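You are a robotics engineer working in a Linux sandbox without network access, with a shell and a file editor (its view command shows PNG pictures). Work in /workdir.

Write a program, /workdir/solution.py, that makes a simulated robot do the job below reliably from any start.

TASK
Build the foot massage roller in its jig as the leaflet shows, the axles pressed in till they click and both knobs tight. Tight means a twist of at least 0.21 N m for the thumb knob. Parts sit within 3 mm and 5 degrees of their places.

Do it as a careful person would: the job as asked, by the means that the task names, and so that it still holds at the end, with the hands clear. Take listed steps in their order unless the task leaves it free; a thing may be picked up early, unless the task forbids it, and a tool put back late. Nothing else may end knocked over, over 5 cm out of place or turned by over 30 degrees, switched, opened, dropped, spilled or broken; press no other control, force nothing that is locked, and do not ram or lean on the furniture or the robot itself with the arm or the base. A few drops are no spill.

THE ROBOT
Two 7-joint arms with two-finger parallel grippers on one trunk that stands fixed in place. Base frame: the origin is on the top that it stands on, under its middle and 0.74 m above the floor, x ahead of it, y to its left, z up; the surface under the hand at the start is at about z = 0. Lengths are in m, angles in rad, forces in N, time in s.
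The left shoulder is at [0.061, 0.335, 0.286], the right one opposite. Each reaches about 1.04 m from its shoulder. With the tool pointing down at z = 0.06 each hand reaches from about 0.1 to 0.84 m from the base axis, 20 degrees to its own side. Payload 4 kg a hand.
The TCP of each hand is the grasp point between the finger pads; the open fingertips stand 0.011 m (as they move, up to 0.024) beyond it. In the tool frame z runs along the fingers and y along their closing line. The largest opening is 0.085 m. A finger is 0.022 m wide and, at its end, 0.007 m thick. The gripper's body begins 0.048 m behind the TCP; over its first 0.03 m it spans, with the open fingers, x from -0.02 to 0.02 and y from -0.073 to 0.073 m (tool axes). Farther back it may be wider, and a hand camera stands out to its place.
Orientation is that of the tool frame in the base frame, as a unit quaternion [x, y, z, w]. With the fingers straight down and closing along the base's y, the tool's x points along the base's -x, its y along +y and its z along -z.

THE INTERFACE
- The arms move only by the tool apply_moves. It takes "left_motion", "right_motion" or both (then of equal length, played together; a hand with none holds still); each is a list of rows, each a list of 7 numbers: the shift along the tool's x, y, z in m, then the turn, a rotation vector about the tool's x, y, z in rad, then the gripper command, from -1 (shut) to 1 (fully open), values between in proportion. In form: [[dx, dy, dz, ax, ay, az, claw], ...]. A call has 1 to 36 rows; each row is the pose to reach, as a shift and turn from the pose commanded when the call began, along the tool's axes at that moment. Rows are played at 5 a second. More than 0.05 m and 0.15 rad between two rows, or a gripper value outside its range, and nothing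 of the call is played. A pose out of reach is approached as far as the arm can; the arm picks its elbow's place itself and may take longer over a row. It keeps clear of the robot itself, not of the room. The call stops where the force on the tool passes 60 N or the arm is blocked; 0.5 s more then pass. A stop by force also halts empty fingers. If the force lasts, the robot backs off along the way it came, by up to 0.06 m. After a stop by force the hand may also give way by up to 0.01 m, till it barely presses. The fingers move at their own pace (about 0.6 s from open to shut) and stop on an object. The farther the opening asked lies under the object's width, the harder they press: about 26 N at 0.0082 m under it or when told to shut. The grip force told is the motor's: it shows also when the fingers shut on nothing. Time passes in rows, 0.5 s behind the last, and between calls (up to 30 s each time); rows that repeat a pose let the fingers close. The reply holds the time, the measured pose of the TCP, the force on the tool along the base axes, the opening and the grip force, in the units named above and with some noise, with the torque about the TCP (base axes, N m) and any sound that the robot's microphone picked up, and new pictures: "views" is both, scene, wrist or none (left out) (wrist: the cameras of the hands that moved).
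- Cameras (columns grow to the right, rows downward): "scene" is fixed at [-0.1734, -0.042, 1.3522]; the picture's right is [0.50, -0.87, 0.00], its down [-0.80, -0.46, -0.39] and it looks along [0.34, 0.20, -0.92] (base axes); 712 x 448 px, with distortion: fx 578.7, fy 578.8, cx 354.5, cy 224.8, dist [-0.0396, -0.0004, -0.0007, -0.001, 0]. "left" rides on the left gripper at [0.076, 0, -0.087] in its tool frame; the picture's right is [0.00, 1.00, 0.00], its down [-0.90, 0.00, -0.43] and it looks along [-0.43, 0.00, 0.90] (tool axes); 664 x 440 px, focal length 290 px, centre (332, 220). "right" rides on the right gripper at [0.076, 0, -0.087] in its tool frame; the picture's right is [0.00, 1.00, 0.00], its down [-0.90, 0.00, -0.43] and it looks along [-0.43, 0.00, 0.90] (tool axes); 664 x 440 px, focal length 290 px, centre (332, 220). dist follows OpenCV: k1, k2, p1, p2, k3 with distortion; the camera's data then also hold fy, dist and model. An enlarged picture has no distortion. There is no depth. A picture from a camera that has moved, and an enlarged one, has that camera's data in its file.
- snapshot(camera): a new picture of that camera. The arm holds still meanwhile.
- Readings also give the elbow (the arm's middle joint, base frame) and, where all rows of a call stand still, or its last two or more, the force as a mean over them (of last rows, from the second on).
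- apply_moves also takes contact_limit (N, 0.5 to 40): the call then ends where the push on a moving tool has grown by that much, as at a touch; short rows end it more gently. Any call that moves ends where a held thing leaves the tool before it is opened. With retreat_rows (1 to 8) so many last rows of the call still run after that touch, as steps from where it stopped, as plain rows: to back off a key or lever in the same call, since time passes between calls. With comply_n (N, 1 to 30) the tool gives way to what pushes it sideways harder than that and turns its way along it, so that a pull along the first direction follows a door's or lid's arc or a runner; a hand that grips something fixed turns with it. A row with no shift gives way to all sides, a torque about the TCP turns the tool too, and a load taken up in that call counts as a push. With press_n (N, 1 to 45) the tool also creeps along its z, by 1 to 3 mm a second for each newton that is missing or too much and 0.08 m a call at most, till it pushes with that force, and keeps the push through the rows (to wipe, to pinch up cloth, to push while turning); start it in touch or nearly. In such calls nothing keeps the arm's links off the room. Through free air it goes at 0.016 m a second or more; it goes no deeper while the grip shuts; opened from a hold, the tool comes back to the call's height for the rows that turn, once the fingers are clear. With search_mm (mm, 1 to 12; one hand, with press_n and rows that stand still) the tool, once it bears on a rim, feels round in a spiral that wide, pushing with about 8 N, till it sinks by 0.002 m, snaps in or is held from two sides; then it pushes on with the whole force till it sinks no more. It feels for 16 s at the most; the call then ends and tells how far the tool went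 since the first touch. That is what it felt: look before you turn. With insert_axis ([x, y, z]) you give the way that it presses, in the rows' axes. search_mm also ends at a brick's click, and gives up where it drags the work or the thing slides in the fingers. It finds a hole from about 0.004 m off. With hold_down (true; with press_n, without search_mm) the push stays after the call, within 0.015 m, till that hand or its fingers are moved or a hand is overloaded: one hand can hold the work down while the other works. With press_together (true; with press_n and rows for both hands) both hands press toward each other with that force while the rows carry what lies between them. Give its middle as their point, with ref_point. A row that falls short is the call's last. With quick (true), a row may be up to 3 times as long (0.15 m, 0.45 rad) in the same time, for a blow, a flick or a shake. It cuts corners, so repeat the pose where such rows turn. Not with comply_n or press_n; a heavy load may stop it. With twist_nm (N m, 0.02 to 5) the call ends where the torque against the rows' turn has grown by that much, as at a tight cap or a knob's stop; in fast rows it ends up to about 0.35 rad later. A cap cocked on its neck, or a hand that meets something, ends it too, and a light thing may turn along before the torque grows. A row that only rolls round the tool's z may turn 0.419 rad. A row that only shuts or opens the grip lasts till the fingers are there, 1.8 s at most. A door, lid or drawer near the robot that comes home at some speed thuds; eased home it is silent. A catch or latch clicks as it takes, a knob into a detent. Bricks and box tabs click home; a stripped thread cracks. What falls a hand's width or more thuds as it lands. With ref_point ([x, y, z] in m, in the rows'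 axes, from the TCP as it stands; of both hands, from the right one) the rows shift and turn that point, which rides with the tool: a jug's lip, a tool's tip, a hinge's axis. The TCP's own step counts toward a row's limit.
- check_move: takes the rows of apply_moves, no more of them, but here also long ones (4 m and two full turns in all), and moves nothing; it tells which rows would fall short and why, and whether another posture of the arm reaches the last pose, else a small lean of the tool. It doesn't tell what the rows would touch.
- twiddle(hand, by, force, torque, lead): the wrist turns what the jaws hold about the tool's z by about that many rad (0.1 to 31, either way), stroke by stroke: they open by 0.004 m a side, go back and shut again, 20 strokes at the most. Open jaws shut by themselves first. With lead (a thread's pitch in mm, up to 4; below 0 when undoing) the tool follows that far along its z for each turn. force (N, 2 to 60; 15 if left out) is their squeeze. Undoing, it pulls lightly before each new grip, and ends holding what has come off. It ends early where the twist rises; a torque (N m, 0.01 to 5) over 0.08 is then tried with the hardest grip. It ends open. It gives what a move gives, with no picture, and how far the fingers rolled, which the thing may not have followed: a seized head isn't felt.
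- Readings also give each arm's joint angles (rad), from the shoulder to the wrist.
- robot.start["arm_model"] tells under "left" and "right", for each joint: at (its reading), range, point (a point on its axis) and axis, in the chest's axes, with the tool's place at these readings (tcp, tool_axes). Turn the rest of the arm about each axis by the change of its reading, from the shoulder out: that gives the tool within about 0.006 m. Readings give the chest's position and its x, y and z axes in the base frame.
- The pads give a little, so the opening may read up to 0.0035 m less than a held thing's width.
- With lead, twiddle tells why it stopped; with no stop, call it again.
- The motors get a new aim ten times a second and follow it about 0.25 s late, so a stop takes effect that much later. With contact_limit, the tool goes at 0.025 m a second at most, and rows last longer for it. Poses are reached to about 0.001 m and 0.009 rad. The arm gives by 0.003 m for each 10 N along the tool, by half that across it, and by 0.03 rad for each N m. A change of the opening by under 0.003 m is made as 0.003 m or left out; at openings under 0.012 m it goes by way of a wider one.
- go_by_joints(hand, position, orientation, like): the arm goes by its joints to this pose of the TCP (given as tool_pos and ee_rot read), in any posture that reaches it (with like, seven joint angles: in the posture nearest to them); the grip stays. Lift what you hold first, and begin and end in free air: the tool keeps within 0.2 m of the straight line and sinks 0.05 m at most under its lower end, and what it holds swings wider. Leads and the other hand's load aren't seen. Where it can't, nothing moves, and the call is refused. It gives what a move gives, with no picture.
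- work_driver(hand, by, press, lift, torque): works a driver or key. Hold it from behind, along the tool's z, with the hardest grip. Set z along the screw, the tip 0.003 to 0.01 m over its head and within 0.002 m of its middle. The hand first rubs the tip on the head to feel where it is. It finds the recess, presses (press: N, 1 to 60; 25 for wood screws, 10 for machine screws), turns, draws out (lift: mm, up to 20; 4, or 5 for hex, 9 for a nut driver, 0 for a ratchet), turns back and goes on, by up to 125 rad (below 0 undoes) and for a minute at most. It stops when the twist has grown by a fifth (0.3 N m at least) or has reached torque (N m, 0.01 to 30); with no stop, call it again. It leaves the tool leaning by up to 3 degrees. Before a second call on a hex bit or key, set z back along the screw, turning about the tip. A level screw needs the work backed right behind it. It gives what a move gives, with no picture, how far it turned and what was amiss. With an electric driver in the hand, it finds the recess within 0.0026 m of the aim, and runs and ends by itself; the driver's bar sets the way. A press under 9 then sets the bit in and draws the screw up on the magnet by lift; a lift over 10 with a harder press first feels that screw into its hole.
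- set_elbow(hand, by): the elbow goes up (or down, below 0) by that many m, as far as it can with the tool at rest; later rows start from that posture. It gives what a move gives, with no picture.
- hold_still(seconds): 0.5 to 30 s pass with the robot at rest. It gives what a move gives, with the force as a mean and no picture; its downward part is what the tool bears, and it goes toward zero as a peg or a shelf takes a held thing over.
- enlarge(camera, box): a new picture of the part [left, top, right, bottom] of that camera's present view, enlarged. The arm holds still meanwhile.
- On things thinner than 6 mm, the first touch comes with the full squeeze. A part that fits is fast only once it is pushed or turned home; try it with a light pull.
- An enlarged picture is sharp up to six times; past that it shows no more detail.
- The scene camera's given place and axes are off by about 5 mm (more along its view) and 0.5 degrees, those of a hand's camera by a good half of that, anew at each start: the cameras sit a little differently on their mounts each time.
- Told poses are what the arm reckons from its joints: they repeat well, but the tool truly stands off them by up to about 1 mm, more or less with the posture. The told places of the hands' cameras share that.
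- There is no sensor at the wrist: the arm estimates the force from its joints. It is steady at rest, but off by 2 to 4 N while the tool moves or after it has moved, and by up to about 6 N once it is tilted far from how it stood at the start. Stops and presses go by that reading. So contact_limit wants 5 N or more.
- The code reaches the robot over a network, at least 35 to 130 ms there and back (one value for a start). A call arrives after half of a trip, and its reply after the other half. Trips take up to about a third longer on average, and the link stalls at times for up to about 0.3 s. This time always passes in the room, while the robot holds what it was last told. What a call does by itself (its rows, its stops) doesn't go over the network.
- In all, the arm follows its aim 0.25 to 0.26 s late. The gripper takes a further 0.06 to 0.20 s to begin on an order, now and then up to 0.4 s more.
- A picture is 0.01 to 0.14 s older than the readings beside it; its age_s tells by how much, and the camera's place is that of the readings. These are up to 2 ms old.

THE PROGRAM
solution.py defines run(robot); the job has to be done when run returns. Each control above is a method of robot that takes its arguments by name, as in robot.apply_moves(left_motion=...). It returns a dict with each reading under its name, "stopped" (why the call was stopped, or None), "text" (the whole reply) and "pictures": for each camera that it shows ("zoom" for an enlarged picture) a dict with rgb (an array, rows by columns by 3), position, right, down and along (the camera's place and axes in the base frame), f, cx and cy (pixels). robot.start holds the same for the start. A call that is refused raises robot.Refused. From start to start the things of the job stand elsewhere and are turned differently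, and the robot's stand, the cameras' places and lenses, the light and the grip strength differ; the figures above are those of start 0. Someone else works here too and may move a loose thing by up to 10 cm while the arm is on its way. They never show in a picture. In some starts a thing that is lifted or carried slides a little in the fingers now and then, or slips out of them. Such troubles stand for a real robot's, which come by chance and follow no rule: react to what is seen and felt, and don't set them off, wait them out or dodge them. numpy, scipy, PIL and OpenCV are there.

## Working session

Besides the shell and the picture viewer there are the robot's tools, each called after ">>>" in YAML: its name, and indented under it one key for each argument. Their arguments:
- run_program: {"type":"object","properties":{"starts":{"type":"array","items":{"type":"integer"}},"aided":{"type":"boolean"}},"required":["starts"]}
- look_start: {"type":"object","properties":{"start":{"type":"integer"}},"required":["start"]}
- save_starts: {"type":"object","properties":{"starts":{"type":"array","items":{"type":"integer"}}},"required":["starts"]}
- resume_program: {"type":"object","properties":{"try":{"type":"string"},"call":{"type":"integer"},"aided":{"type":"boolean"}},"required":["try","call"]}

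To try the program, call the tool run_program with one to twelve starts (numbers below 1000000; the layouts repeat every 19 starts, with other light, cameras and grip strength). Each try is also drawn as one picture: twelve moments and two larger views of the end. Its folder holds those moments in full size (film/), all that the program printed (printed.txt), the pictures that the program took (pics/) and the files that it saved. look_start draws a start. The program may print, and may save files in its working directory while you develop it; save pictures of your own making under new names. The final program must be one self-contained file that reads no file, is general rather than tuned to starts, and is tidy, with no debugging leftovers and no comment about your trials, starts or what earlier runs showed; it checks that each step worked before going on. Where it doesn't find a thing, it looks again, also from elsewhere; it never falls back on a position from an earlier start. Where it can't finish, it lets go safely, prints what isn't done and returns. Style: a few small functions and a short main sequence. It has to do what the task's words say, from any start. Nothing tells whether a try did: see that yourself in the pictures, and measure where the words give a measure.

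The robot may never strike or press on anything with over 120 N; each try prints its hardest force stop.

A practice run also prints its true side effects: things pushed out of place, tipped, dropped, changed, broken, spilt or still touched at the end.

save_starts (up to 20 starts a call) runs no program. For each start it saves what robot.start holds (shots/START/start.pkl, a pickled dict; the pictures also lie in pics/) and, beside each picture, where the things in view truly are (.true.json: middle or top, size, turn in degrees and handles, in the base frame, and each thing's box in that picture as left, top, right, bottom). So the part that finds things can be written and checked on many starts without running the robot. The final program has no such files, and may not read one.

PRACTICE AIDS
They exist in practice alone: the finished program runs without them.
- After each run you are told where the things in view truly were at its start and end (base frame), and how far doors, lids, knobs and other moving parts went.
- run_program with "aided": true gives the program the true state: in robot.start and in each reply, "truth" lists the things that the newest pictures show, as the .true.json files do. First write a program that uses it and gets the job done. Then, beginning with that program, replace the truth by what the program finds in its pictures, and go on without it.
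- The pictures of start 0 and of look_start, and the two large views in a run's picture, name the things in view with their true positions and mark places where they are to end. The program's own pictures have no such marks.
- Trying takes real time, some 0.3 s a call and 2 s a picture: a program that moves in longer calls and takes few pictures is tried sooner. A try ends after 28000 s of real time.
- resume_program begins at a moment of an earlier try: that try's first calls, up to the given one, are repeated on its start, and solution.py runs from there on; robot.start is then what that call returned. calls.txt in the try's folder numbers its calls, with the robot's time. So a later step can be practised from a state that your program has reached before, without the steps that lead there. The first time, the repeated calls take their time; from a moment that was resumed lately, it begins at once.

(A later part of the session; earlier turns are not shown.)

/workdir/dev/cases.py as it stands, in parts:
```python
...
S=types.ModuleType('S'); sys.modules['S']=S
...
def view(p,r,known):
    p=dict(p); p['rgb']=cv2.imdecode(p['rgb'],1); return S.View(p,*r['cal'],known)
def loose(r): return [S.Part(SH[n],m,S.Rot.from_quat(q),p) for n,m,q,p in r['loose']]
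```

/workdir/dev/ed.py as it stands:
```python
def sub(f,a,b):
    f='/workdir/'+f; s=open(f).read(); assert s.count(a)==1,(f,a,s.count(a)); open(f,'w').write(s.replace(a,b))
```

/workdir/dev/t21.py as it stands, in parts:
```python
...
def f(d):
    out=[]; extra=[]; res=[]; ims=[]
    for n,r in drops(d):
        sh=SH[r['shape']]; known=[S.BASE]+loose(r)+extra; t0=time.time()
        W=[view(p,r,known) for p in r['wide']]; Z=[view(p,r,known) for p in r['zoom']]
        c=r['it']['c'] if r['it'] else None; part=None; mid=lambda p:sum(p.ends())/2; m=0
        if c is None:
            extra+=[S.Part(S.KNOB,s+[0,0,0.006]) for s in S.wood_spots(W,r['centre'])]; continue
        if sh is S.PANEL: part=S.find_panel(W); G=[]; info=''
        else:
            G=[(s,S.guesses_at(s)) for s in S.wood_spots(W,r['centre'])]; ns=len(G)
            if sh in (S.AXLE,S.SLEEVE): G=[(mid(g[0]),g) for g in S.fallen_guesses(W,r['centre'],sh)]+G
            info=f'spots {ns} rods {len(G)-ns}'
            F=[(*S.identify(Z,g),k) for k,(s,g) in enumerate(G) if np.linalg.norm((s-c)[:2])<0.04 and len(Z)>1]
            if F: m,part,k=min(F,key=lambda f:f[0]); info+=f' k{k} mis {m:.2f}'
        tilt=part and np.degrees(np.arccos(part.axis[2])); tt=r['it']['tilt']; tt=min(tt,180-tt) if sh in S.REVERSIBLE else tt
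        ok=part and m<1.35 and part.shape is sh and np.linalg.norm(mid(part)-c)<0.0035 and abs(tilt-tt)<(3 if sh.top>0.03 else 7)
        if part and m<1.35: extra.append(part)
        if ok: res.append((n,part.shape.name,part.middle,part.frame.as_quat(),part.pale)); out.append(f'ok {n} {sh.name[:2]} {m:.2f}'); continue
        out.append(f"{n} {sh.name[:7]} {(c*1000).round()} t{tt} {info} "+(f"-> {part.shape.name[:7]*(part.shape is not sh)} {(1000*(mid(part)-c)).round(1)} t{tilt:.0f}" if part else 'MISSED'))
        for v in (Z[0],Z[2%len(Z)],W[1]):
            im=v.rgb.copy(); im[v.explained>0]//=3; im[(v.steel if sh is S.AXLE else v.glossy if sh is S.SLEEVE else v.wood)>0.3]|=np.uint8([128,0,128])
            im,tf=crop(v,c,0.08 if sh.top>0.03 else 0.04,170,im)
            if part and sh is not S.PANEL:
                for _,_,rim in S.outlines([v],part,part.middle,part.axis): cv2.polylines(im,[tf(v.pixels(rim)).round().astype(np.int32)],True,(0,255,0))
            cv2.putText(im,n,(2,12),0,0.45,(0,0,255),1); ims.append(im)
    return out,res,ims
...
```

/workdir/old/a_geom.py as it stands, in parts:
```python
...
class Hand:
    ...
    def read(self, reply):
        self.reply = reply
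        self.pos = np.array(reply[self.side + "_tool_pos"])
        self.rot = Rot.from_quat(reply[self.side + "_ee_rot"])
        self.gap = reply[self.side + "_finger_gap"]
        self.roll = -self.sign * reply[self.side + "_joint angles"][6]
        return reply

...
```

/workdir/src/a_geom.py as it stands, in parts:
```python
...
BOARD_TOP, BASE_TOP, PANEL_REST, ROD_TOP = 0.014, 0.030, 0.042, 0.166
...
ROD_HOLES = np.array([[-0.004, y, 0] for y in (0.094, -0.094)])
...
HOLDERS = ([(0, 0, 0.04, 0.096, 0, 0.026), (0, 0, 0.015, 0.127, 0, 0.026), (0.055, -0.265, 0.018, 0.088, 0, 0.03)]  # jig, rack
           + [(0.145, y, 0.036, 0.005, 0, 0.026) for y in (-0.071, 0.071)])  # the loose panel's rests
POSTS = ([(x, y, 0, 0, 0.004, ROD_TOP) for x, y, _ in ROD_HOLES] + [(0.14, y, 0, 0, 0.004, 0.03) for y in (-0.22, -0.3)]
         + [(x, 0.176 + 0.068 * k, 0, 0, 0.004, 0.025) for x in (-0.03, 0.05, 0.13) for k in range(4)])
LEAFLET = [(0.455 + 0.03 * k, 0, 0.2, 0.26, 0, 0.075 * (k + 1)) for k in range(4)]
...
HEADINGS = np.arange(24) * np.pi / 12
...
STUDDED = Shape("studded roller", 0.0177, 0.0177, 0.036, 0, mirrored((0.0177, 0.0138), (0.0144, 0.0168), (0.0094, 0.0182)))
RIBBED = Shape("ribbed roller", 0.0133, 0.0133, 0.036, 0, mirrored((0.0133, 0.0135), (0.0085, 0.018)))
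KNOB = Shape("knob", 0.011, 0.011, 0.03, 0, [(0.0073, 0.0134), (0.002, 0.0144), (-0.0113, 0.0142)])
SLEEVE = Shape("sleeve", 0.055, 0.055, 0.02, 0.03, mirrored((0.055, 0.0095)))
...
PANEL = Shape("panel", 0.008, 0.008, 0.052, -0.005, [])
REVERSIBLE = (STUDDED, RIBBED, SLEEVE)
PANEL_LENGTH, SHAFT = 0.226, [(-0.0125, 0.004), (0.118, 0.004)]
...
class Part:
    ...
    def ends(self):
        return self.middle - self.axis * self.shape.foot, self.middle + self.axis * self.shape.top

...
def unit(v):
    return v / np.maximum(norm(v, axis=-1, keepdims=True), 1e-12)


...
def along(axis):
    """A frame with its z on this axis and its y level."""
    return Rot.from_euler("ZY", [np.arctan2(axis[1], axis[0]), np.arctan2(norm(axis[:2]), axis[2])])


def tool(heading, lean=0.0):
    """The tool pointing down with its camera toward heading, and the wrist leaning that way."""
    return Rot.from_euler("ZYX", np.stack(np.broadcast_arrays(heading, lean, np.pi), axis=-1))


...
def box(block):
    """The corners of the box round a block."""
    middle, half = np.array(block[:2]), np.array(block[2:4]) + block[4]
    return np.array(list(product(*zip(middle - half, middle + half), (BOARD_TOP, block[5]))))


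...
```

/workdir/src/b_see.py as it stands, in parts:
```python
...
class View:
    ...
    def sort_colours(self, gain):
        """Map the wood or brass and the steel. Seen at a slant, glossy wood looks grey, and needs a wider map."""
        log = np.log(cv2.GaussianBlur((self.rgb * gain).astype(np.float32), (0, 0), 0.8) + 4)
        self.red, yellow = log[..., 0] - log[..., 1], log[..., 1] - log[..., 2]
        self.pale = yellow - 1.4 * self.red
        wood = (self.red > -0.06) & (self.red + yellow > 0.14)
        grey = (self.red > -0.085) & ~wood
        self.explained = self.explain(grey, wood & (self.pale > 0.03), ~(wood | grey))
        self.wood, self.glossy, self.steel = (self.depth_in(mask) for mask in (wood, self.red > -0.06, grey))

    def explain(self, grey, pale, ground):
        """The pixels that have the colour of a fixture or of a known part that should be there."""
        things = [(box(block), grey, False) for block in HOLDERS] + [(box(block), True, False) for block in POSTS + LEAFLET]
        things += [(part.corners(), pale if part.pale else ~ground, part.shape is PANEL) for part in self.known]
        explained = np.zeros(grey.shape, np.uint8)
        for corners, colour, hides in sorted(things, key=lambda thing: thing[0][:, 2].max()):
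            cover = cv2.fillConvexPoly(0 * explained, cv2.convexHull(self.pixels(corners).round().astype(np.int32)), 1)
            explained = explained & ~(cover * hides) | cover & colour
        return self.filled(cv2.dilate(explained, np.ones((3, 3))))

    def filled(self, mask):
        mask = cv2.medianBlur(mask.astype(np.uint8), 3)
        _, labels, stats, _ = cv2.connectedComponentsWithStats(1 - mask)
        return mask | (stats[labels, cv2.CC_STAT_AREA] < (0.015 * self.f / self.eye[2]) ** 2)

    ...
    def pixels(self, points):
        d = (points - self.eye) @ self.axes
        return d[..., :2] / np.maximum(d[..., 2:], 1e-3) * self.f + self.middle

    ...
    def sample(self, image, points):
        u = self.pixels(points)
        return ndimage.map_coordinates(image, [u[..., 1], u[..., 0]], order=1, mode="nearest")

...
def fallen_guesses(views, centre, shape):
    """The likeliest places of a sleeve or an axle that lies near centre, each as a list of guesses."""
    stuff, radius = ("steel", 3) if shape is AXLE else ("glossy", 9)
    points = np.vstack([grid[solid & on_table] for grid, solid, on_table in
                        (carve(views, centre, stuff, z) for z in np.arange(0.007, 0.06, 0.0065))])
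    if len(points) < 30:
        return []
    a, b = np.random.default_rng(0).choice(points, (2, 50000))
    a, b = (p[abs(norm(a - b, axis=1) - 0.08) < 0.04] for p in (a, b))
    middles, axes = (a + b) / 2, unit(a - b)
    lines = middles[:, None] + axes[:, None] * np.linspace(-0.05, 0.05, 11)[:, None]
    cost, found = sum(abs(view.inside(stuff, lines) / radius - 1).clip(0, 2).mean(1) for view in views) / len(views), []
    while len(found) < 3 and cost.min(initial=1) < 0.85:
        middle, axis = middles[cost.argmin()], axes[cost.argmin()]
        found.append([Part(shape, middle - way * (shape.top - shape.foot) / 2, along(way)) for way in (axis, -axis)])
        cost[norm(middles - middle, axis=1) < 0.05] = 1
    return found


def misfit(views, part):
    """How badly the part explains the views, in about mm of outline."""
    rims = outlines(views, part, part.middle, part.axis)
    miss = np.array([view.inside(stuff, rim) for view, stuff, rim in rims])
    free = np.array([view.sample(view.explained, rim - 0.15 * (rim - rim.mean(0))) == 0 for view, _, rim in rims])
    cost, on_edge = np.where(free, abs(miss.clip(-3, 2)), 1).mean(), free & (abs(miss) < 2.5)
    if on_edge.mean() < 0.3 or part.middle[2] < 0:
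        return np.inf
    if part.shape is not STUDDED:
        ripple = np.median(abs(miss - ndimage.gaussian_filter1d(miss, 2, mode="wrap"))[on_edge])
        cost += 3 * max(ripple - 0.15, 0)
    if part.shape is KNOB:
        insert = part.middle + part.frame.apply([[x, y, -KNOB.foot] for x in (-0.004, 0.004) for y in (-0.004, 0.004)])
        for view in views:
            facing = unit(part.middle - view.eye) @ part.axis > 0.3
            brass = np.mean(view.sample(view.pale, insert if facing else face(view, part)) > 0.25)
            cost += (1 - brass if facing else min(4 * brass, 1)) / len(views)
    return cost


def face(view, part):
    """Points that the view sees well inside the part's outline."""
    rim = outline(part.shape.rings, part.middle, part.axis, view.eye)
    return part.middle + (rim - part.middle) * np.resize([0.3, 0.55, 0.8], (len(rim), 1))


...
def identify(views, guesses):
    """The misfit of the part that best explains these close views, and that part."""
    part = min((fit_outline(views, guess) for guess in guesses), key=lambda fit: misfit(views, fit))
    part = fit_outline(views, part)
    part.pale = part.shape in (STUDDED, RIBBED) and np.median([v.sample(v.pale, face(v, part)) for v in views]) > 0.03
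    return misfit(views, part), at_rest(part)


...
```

View /workdir/dev/m.png

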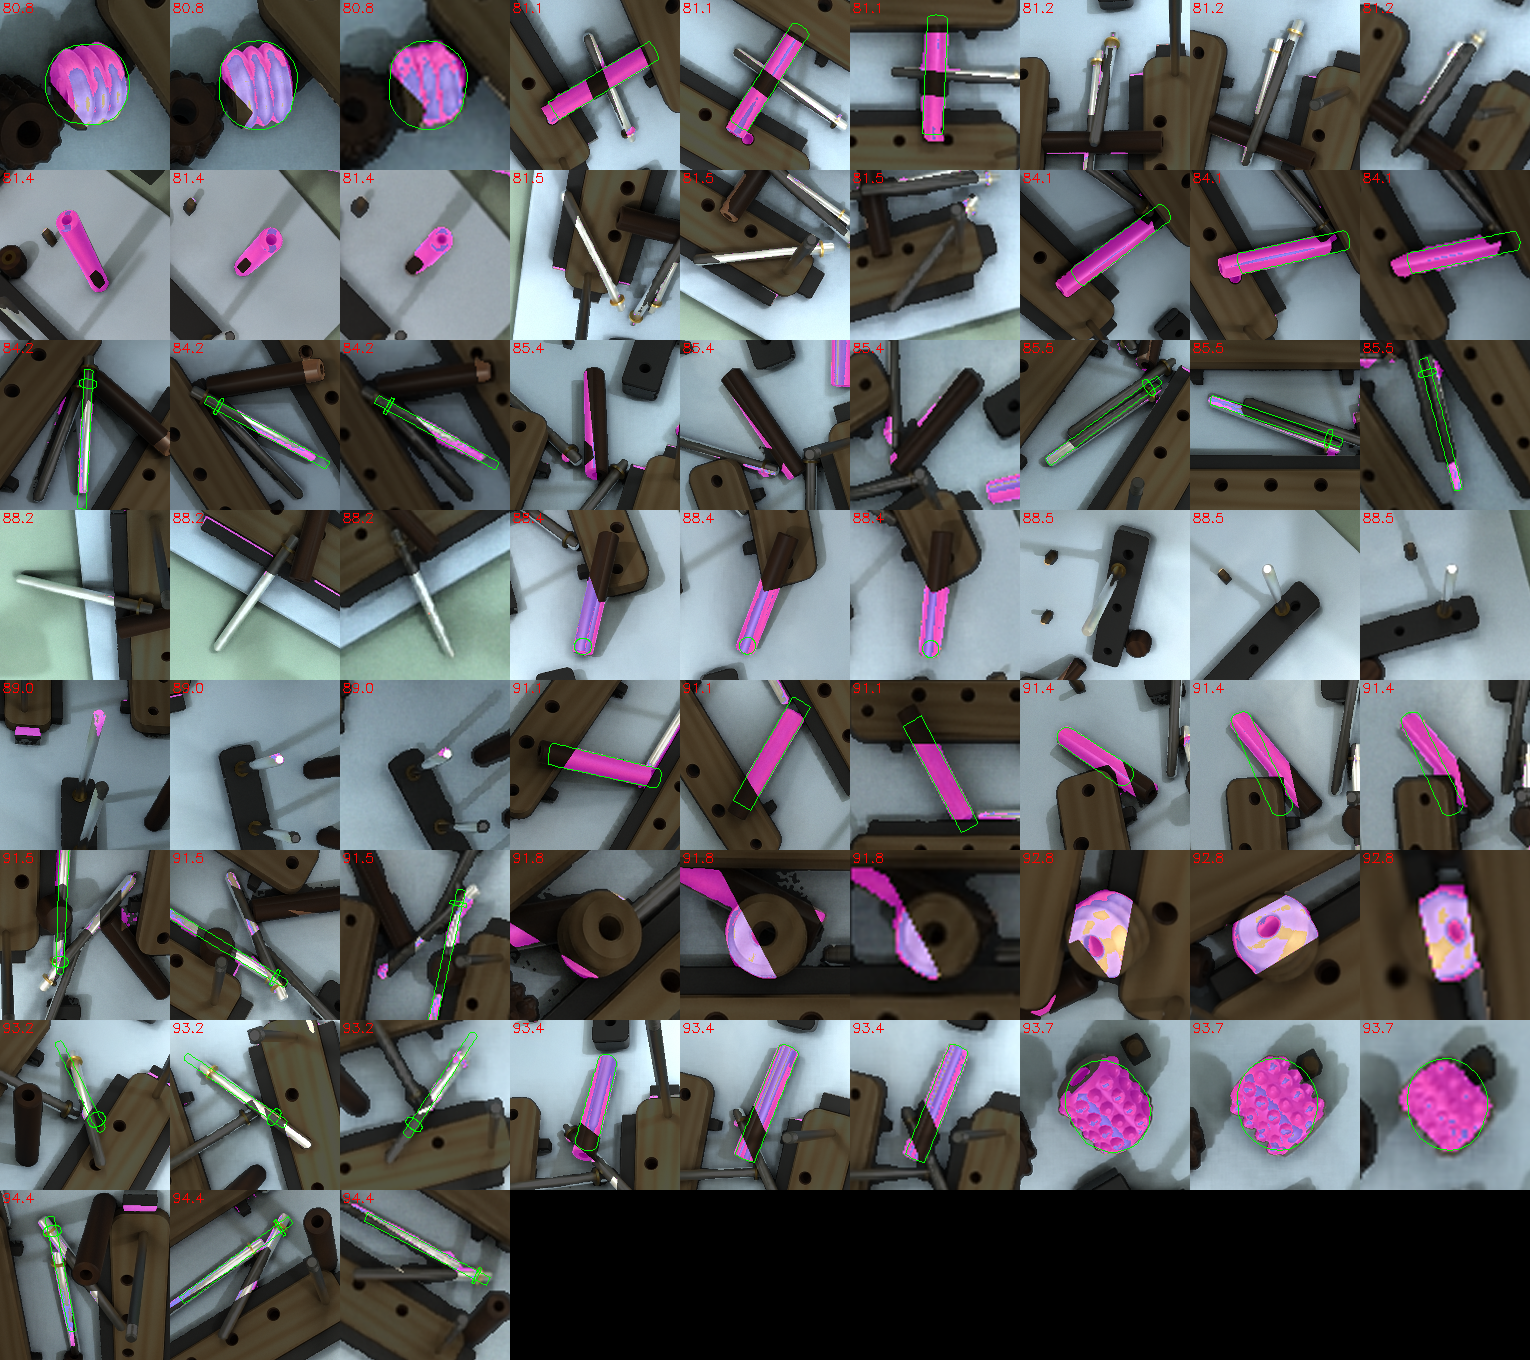

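```bash
cd /workdir/dev; python - <<'E'
from ed import sub
f='src/b_see.py'
s=open('/workdir/'+f).read()
a=s.index('    def explain('); b=s.index('    def filled(')
s=s[:a]+'''    def explain(self, grey, pale, ground):
        """The pixels that have the colour of a fixture or of a known part that should be there."""
        things = [(box(block), grey, False) for block in HOLDERS] + [(box(block), True, False) for block in RODS + LEAFLET]
        things += [(part.corners(), pale if part.pale else ~ground, part.shape is PANEL) for part in self.known]
        explained = np.zeros(grey.shape, np.uint8)
        for corners, colour, hides in sorted(things, key=lambda thing: thing[0][:, 2].max()):
            cover = cv2.fillConvexPoly(0 * explained, cv2.convexHull(self.pixels(corners).round().astype(np.int32)), 1)
            explained = explained & ~(cover * hides) | cover & colour
        return cv2.dilate(cv2.medianBlur(explained, 3), np.ones((3, 3)))

'''+s[b:]
s=s.replace("wood & (self.pale > 0.03), ~(wood | grey))","self.filled(wood & (self.pale > 0.03)), ~(wood | grey))")
a=s.index('    if part.shape is KNOB:\n        insert'); b=s.index('def face(')
s=s[:a]+'''    return cost + np.mean([wrong_end(view, part) for view in views])


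def wrong_end(view, part):
    """From 0 to 1, how much the view speaks against the end that it should see: a roller's bore or a knob's brass."""
    facing = unit(view.eye - part.middle) @ part.axis
    ring = part.frame.apply(tool(HEADINGS).apply([1, 0, 0]))
    end = part.ends()[int(facing > 0)]
    if part.shape is KNOB:
        brass = np.mean(view.sample(view.pale, end + 0.0056 * ring if facing < -0.3 else face(view, part)) > 0.25)
        return 1 - brass if facing < -0.3 else min(4 * brass, 1)
    if part.shape in ROLLERS and abs(facing) > 0.5:
        bore, rim = (np.median(view.sample(view.rgb[..., 0], end + radius * ring)) for radius in (0.0035, 0.009))
        return np.clip(3 * (bore / (rim + 1) - 0.7), 0, 1)
    return 0


'''+s[b:]
s=s.replace("part.shape in (STUDDED, RIBBED)","part.shape in ROLLERS")
s=s.replace("""        found.append([Part(shape, middle - way * (shape.top - shape.foot) / 2, along(way)) for way in (axis, -axis)])
""","""        found.append([Part(shape, middle + way * (shift + (shape.foot - shape.top) / 2), along(way))
                      for shift in (0, -0.015, 0.015) for way in (axis, -axis)])
""")
open('/workdir/'+f,'w').write(s)
f='src/a_geom.py'
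sub(f,'''POSTS = ([(x, y, 0, 0, 0.004, ROD_TOP) for x, y, _ in ROD_HOLES] + [(0.14, y, 0, 0, 0.004, 0.03) for y in (-0.22, -0.3)]
         + [''','''RODS = [(x, y, 0, 0, 0.004, ROD_TOP) for x, y, _ in ROD_HOLES]
PEGS = ([(0.14, y, 0, 0, 0.004, 0.03) for y in (-0.22, -0.3)]
        + [''')
sub(f,'REVERSIBLE = (STUDDED, RIBBED, SLEEVE)','ROLLERS, REVERSIBLE = (STUDDED, RIBBED), (STUDDED, RIBBED, SLEEVE)')
sub('dev/cases.py',"S.Rot.from_quat(q),p) for","S.Rot.from_quat(q),p or n=='panel') for")
sub('dev/t21.py',"im[(v.steel if sh is S.AXLE else v.glossy if sh is S.SLEEVE else v.wood)>0.3]|=np.uint8([128,0,128])","mk=(v.steel if sh is S.AXLE else v.glossy if sh is S.SLEEVE else v.wood)>0.3; im[mk]=im[mk]//2+np.uint8([127,0,127])")
E
time python t21.py
```

```text
80.0 ax 0.51; 80.1 sl 0.63; 80.2 ax 0.57; 80.4 sl 0.59; 80.5 ax 0.55; 80.6 pa 0.00; 80.7 st 0.58; 80.8 ri 0.52; 81.0 ax 0.58; 81.1 sl 0.53; 81.3 kn 1.26; 81.4 sl 0.34; 81.6 pa 0.00; 81.7 st 0.94; 84.0 ax 0.56; 84.1 sl 0.48; 84.4 sl 0.64; 84.5 ax 0.67; 84.6 pa 0.00; 84.7 st 0.63; 84.8 ri 0.47; 85.0 ax 0.59; 85.1 sl 0.57; 85.2 ax 0.79; 85.6 pa 0.00; 85.7 st 0.68; 85.8 ri 0.50; 88.0 ax 0.52; 88.1 sl 0.37; 88.4 sl 0.42; 88.6 pa 0.00; 88.7 st 0.76; 88.8 ri 0.53; 89.1 sl 0.71; 89.2 ax 0.51; 89.4 sl 0.47; 89.5 ax 0.51; 89.6 pa 0.00; 89.7 st 0.62; 89.8 ri 0.61; 91.0 ax 0.61; 91.1 sl 0.52; 91.2 ax 0.63; 91.3 kn 0.26; 91.4 sl 0.76; 91.6 pa 0.00; 91.7 st 0.59; 92.0 ax 0.54; 92.1 sl 0.57; 92.2 ax 0.62; 92.3 kn 0.58; 92.4 sl 0.65; 92.5 ax 0.59; 92.6 pa 0.00; 92.7 st 0.41; 93.0 ax 0.70; 93.1 sl 0.59; 93.5 ax 0.62; 93.6 pa 0.00; 93.7 st 1.15; 93.8 ri 0.39; 94.0 ax 0.58; 94.1 sl 0.62; 94.2 ax 0.69; 94.3 sl 0.53; 94.5 pa 0.00; 94.6 st 0.42; 94.7 ri 0.25
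81.2 axle [ 62. -83. 36.] t75 spots 0 rods 1 k0 mis 0.78 -> [ 13.4 23.1 -15.3] t91
81.5 axle [ -2. -69. 35.] t90 spots 0 rods 1 MISSED
81.8 ribbed [106. 66. 45.] t19 spots 1 rods 0 k0 mis 0.72 -> studded [-0.7 0.1 -2.7] t26
84.2 axle [ 86. -13. 30.] t100 spots 0 rods 2 k0 mis 0.81 -> [-1.2 0.6 3.3] t102
85.4 sleeve [ 84. -131. 23.] t90 spots 5 rods 3 MISSED
85.5 axle [70. -3. 21.] t91 spots 2 rods 1 k0 mis 0.85 -> [ 1.3 -0. 7.8] t97
88.2 axle [-67. 23. 23.] t106 spots 0 rods 0 MISSED
88.5 axle [ 60. -316. 96.] t0 spots 0 rods 1 MISSED
89.0 axle [ 55. -200. 85.] t0 spots 0 rods 2 MISSED
91.5 axle [ 71. -97. 29.] t99 spots 0 rods 3 k0 mis 1.05 -> [-23.3 22.9 -8.3] t91
91.8 ribbed [50. 21. 43.] t13 spots 0 rods 0 MISSED
92.8 ribbed [35. 58. 42.] t16 spots 0 rods 0 MISSED
93.2 axle [ 47. -45. 30.] t81 spots 0 rods 2 k0 mis 0.77 -> [ 1.8 -0.2 4.7] t76
93.4 sleeve [ 63. -103. 33.] t80 spots 2 rods 3 k0 mis 0.88 -> [-3.6 -2.8 6.8] t69
94.4 axle [ 50. -49. 29.] t82 spots 0 rods 2 k0 mis 1.19 -> [24.9 11.6 -8.3] t91
real	2m4.921s
user	3m59.718s
sys	0m0.895s
```

View /workdir/dev/m.png

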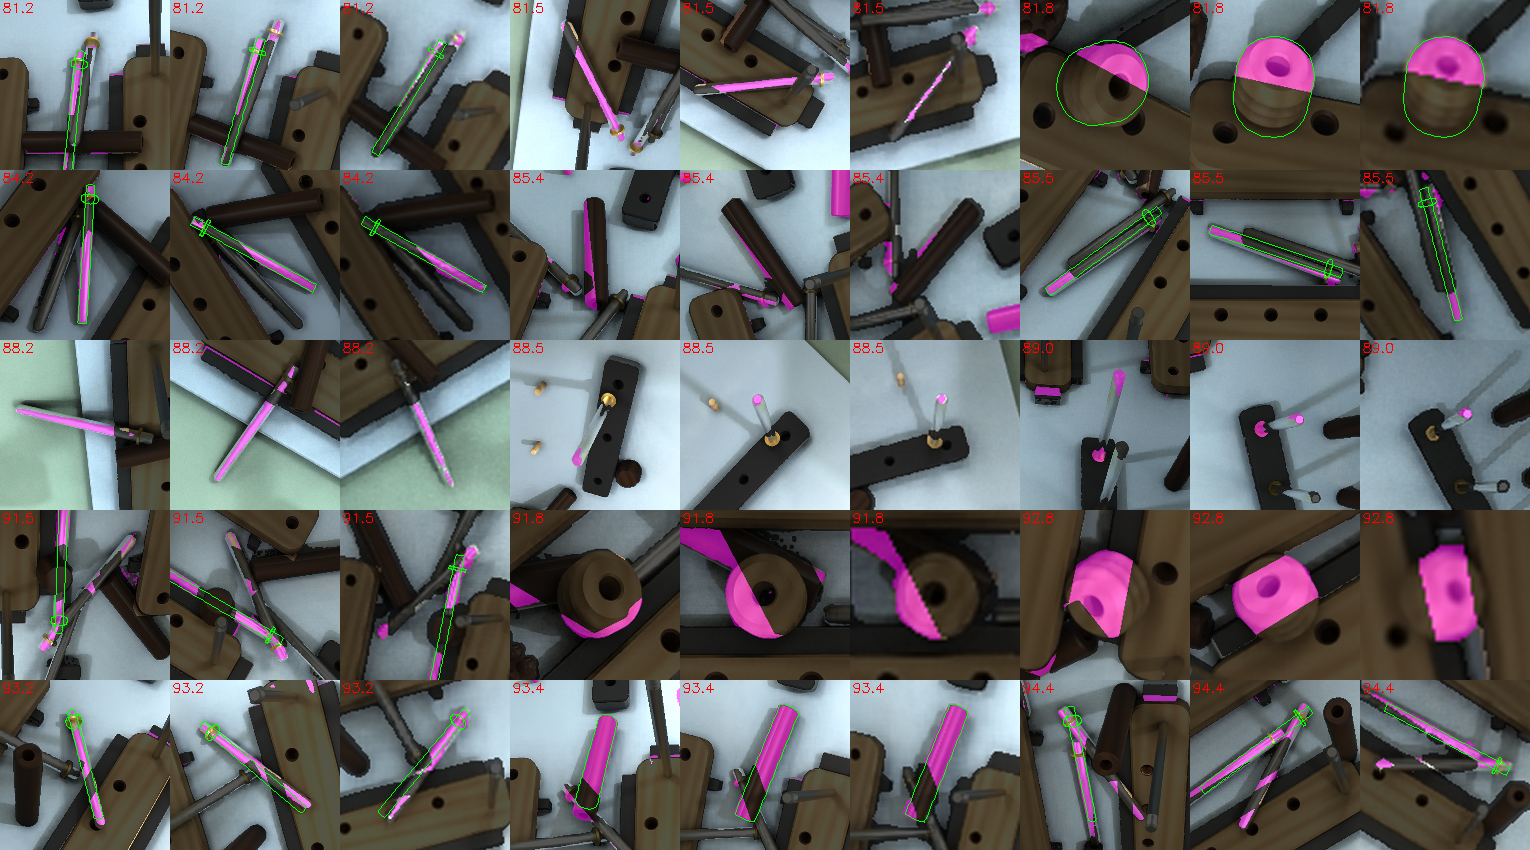

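```bash
cd /workdir; ls; wc -l src/*.py dev/*.py; cat src/a_geom.py
```

```text
dev
keep
mk.sh
old
pics
runs
shots
solution.py
src
start0
   162 src/a_geom.py
   289 src/b_see.py
   171 src/c_hand.py
   103 src/d_plan.py
   316 src/e_job.py
    73 dev/base.py
    49 dev/cal.py
    28 dev/cases.py
    43 dev/collect.py
    34 dev/dry.py
     2 dev/ed.py
    22 dev/lay.py
    13 dev/load.py
    71 dev/log.py
    16 dev/m.py
    21 dev/sheet.py
    12 dev/slides.py
    15 dev/t1.py
    14 dev/t10.py
    12 dev/t11.py
    15 dev/t12.py
    12 dev/t13.py
    13 dev/t14.py
     9 dev/t15.py
    14 dev/t16.py
     7 dev/t17.py
     9 dev/t18.py
     7 dev/t19.py
    16 dev/t2.py
    14 dev/t20.py
    34 dev/t21.py
    35 dev/t3.py
    26 dev/t4.py
     6 dev/t5.py
    32 dev/t6.py
    23 dev/t7.py
    11 dev/t8.py
    10 dev/t9.py
    39 dev/x1.py
    20 dev/x2.py
    47 dev/x3.py
  1865 total
"""Build the foot massage roller in its jig.

Each hand first measures the jig with its own camera. From then on all places are in the jig's frame: the origin is
on the table under the middle of the base panel, y runs along that panel and z is up. Lengths are in m.
"""
from contextlib import suppress
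from dataclasses import dataclass, replace
from functools import partial
from itertools import product

import cv2
import numpy as np
from numpy.linalg import norm
from scipy import ndimage
from scipy.optimize import least_squares
from scipy.spatial.transform import Rotation as Rot

UP = np.array([0.0, 0.0, 1.0])

# The kit
BOARD_TOP, BASE_TOP, PANEL_REST, ROD_TOP = 0.014, 0.030, 0.042, 0.166
AXLE_HOLES = np.array([[0.011, y, 0] for y in (0.046, 0, -0.046)])
ROD_HOLES = np.array([[-0.004, y, 0] for y in (0.094, -0.094)])
PANEL_HOLES = np.vstack([AXLE_HOLES, ROD_HOLES])
AXLE_TOP, COLLAR_TOP = 0.151, 0.033
PITCH, TIGHT = 1.25, 0.38  # the rods' thread in mm, the knobs' twist in N m

# What stands fast, as upright blocks: x, y, half sizes along x and y, radius added to them, top
FLOORS = [(0, 0, 9, 9, 0, 0), (0.085, 0, 0.155, 0.42, 0, BOARD_TOP)]
HOLDERS = ([(0, 0, 0.04, 0.096, 0, 0.026), (0, 0, 0.015, 0.127, 0, 0.026), (0.055, -0.265, 0.018, 0.088, 0, 0.03)]  # jig, rack
           + [(0.145, y, 0.036, 0.005, 0, 0.026) for y in (-0.071, 0.071)])  # the loose panel's rests
RODS = [(x, y, 0, 0, 0.004, ROD_TOP) for x, y, _ in ROD_HOLES]
PEGS = ([(0.14, y, 0, 0, 0.004, 0.03) for y in (-0.22, -0.3)]
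        + [(x, 0.176 + 0.068 * k, 0, 0, 0.004, 0.025) for x in (-0.03, 0.05, 0.13) for k in range(4)])
LEAFLET = [(0.455 + 0.03 * k, 0, 0.2, 0.26, 0, 0.075 * (k + 1)) for k in range(4)]

# The robot
EYE = np.array([0.076, 0, -0.087])
FINGERTIP, WRIST, UPPER_ARM, FOREARM = 0.024, 0.31, 0.42, 0.314
SLIDE = 0.009  # how much lower a part may hang that has slid in the fingers
CLEAR = 0.21  # a TCP at this height passes over everything on the board
HEADINGS = np.arange(24) * np.pi / 12
LEANS = np.radians([0] + [side * lean for lean in (8, 16, 24, 33, 45, 58, 74, 90, 106, 122, 135, 148) for side in (1, -1)])


class Stuck(Exception):
    """The job cannot go on."""


@dataclass(eq=False)
class Shape:
    """A kind of part. Heights run along its axis from its middle; an axle's middle is that of its collar."""
    name: str
    foot: float
    top: float
    width: float
    hold: float  # the height at which the fingers take it
    rings: list  # (height, radius) of the circles whose hull is its wooden or brass outline


def mirrored(*rings):
    return [(side * height, radius) for height, radius in rings for side in (1, -1)]


STUDDED = Shape("studded roller", 0.0177, 0.0177, 0.036, 0, mirrored((0.0177, 0.0138), (0.0144, 0.0168), (0.0094, 0.0182)))
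RIBBED = Shape("ribbed roller", 0.0133, 0.0133, 0.036, 0, mirrored((0.0133, 0.0135), (0.0085, 0.018)))
KNOB = Shape("knob", 0.011, 0.011, 0.03, 0, [(0.0073, 0.0134), (0.002, 0.0144), (-0.0113, 0.0142)])
SLEEVE = Shape("sleeve", 0.055, 0.055, 0.02, 0.03, mirrored((0.055, 0.0095)))
AXLE = Shape("axle", 0.0125, 0.1195, 0.01, 0.062, mirrored((0.0012, 0.008)))
PANEL = Shape("panel", 0.008, 0.008, 0.052, -0.005, [])
ROLLERS, REVERSIBLE = (STUDDED, RIBBED), (STUDDED, RIBBED, SLEEVE)
PANEL_LENGTH, SHAFT = 0.226, [(-0.0125, 0.004), (0.118, 0.004)]


@dataclass(eq=False)
class Part:
    shape: Shape
    middle: np.ndarray
    frame: Rot = Rot.identity()
    pale: bool = False

    @property
    def axis(self):
        return self.frame.apply(UP)

    def ends(self):
        return self.middle - self.axis * self.shape.foot, self.middle + self.axis * self.shape.top

    def corners(self):
        x = self.shape.width / 2 + 0.003 * (self.shape is not PANEL)
        y = PANEL_LENGTH / 2 if self.shape is PANEL else x
        return self.middle + self.frame.apply(list(product((-x, x), (-y, y), (-self.shape.foot, self.shape.top))))

    def blocks(self):
        """Upright round blocks, like those of the fixtures, that cover the part."""
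        radius, (a, b) = self.shape.width / 2, self.ends()
        if self.shape is PANEL:
            a, b = b + self.frame.apply([[0, -0.11, 0], [0, 0.11, 0]])
        top, length = max(a[2], b[2]) + norm(self.axis[:2]) * radius, norm((b - a)[:2])
        inset = unit((b - a)[:2]) * min(length / 2, 0.8 * radius)
        return [(*spot, 0, 0, radius, top) for spot in np.linspace(a[:2] + inset, b[:2] - inset, 1 + int(length / radius))]


BASE = Part(PANEL, (BASE_TOP - PANEL.top) * UP, pale=True)


# ---------------------------------------------------------------- geometry

def unit(v):
    return v / np.maximum(norm(v, axis=-1, keepdims=True), 1e-12)


def wrap(angle):
    return (angle + np.pi) % (2 * np.pi) - np.pi


def bearing(v):
    return np.arctan2(v[..., 1], v[..., 0])


def corner(a, b, c):
    """A triangle's angle between its sides a and b."""
    return np.arccos(np.clip((a ** 2 + b ** 2 - c ** 2) / (2 * a * b), -1, 1))


def swing(a, b):
    """The shortest turn that takes direction a to b."""
    c = np.cross(a, b)
    return Rot.from_rotvec(unit(c) * np.arctan2(norm(c), a @ b))


def along(axis):
    """A frame with its z on this axis and its y level."""
    return Rot.from_euler("ZY", [np.arctan2(axis[1], axis[0]), np.arctan2(norm(axis[:2]), axis[2])])


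def tool(heading, lean=0.0):
    """The tool pointing down with its camera toward heading, and the wrist leaning that way."""
    return Rot.from_euler("ZYX", np.stack(np.broadcast_arrays(heading, lean, np.pi), axis=-1))


def at_height(p, z):
    return np.array([p[0], p[1], z])


def lying(shape, floor, heading):
    """A part on its side over this point of a floor. An axle rests on its collar and its tip."""
    axis = laid([0, 0, heading], [1, 0, 0], -0.025 * (shape is AXLE))
    return Part(shape, floor + max(0.475 * shape.width, 0.008) * UP, along(axis))


def box(block):
    """The corners of the box round a block."""
    middle, half = np.array(block[:2]), np.array(block[2:4]) + block[4]
    return np.array(list(product(*zip(middle - half, middle + half), (BOARD_TOP, block[5]))))


def laid(pose, points, z):
    """Points of a flat thing that lies at (x, y, yaw) and this height."""
    return Rot.from_euler("z", pose[2]).apply(points) + at_height(pose, z)
```

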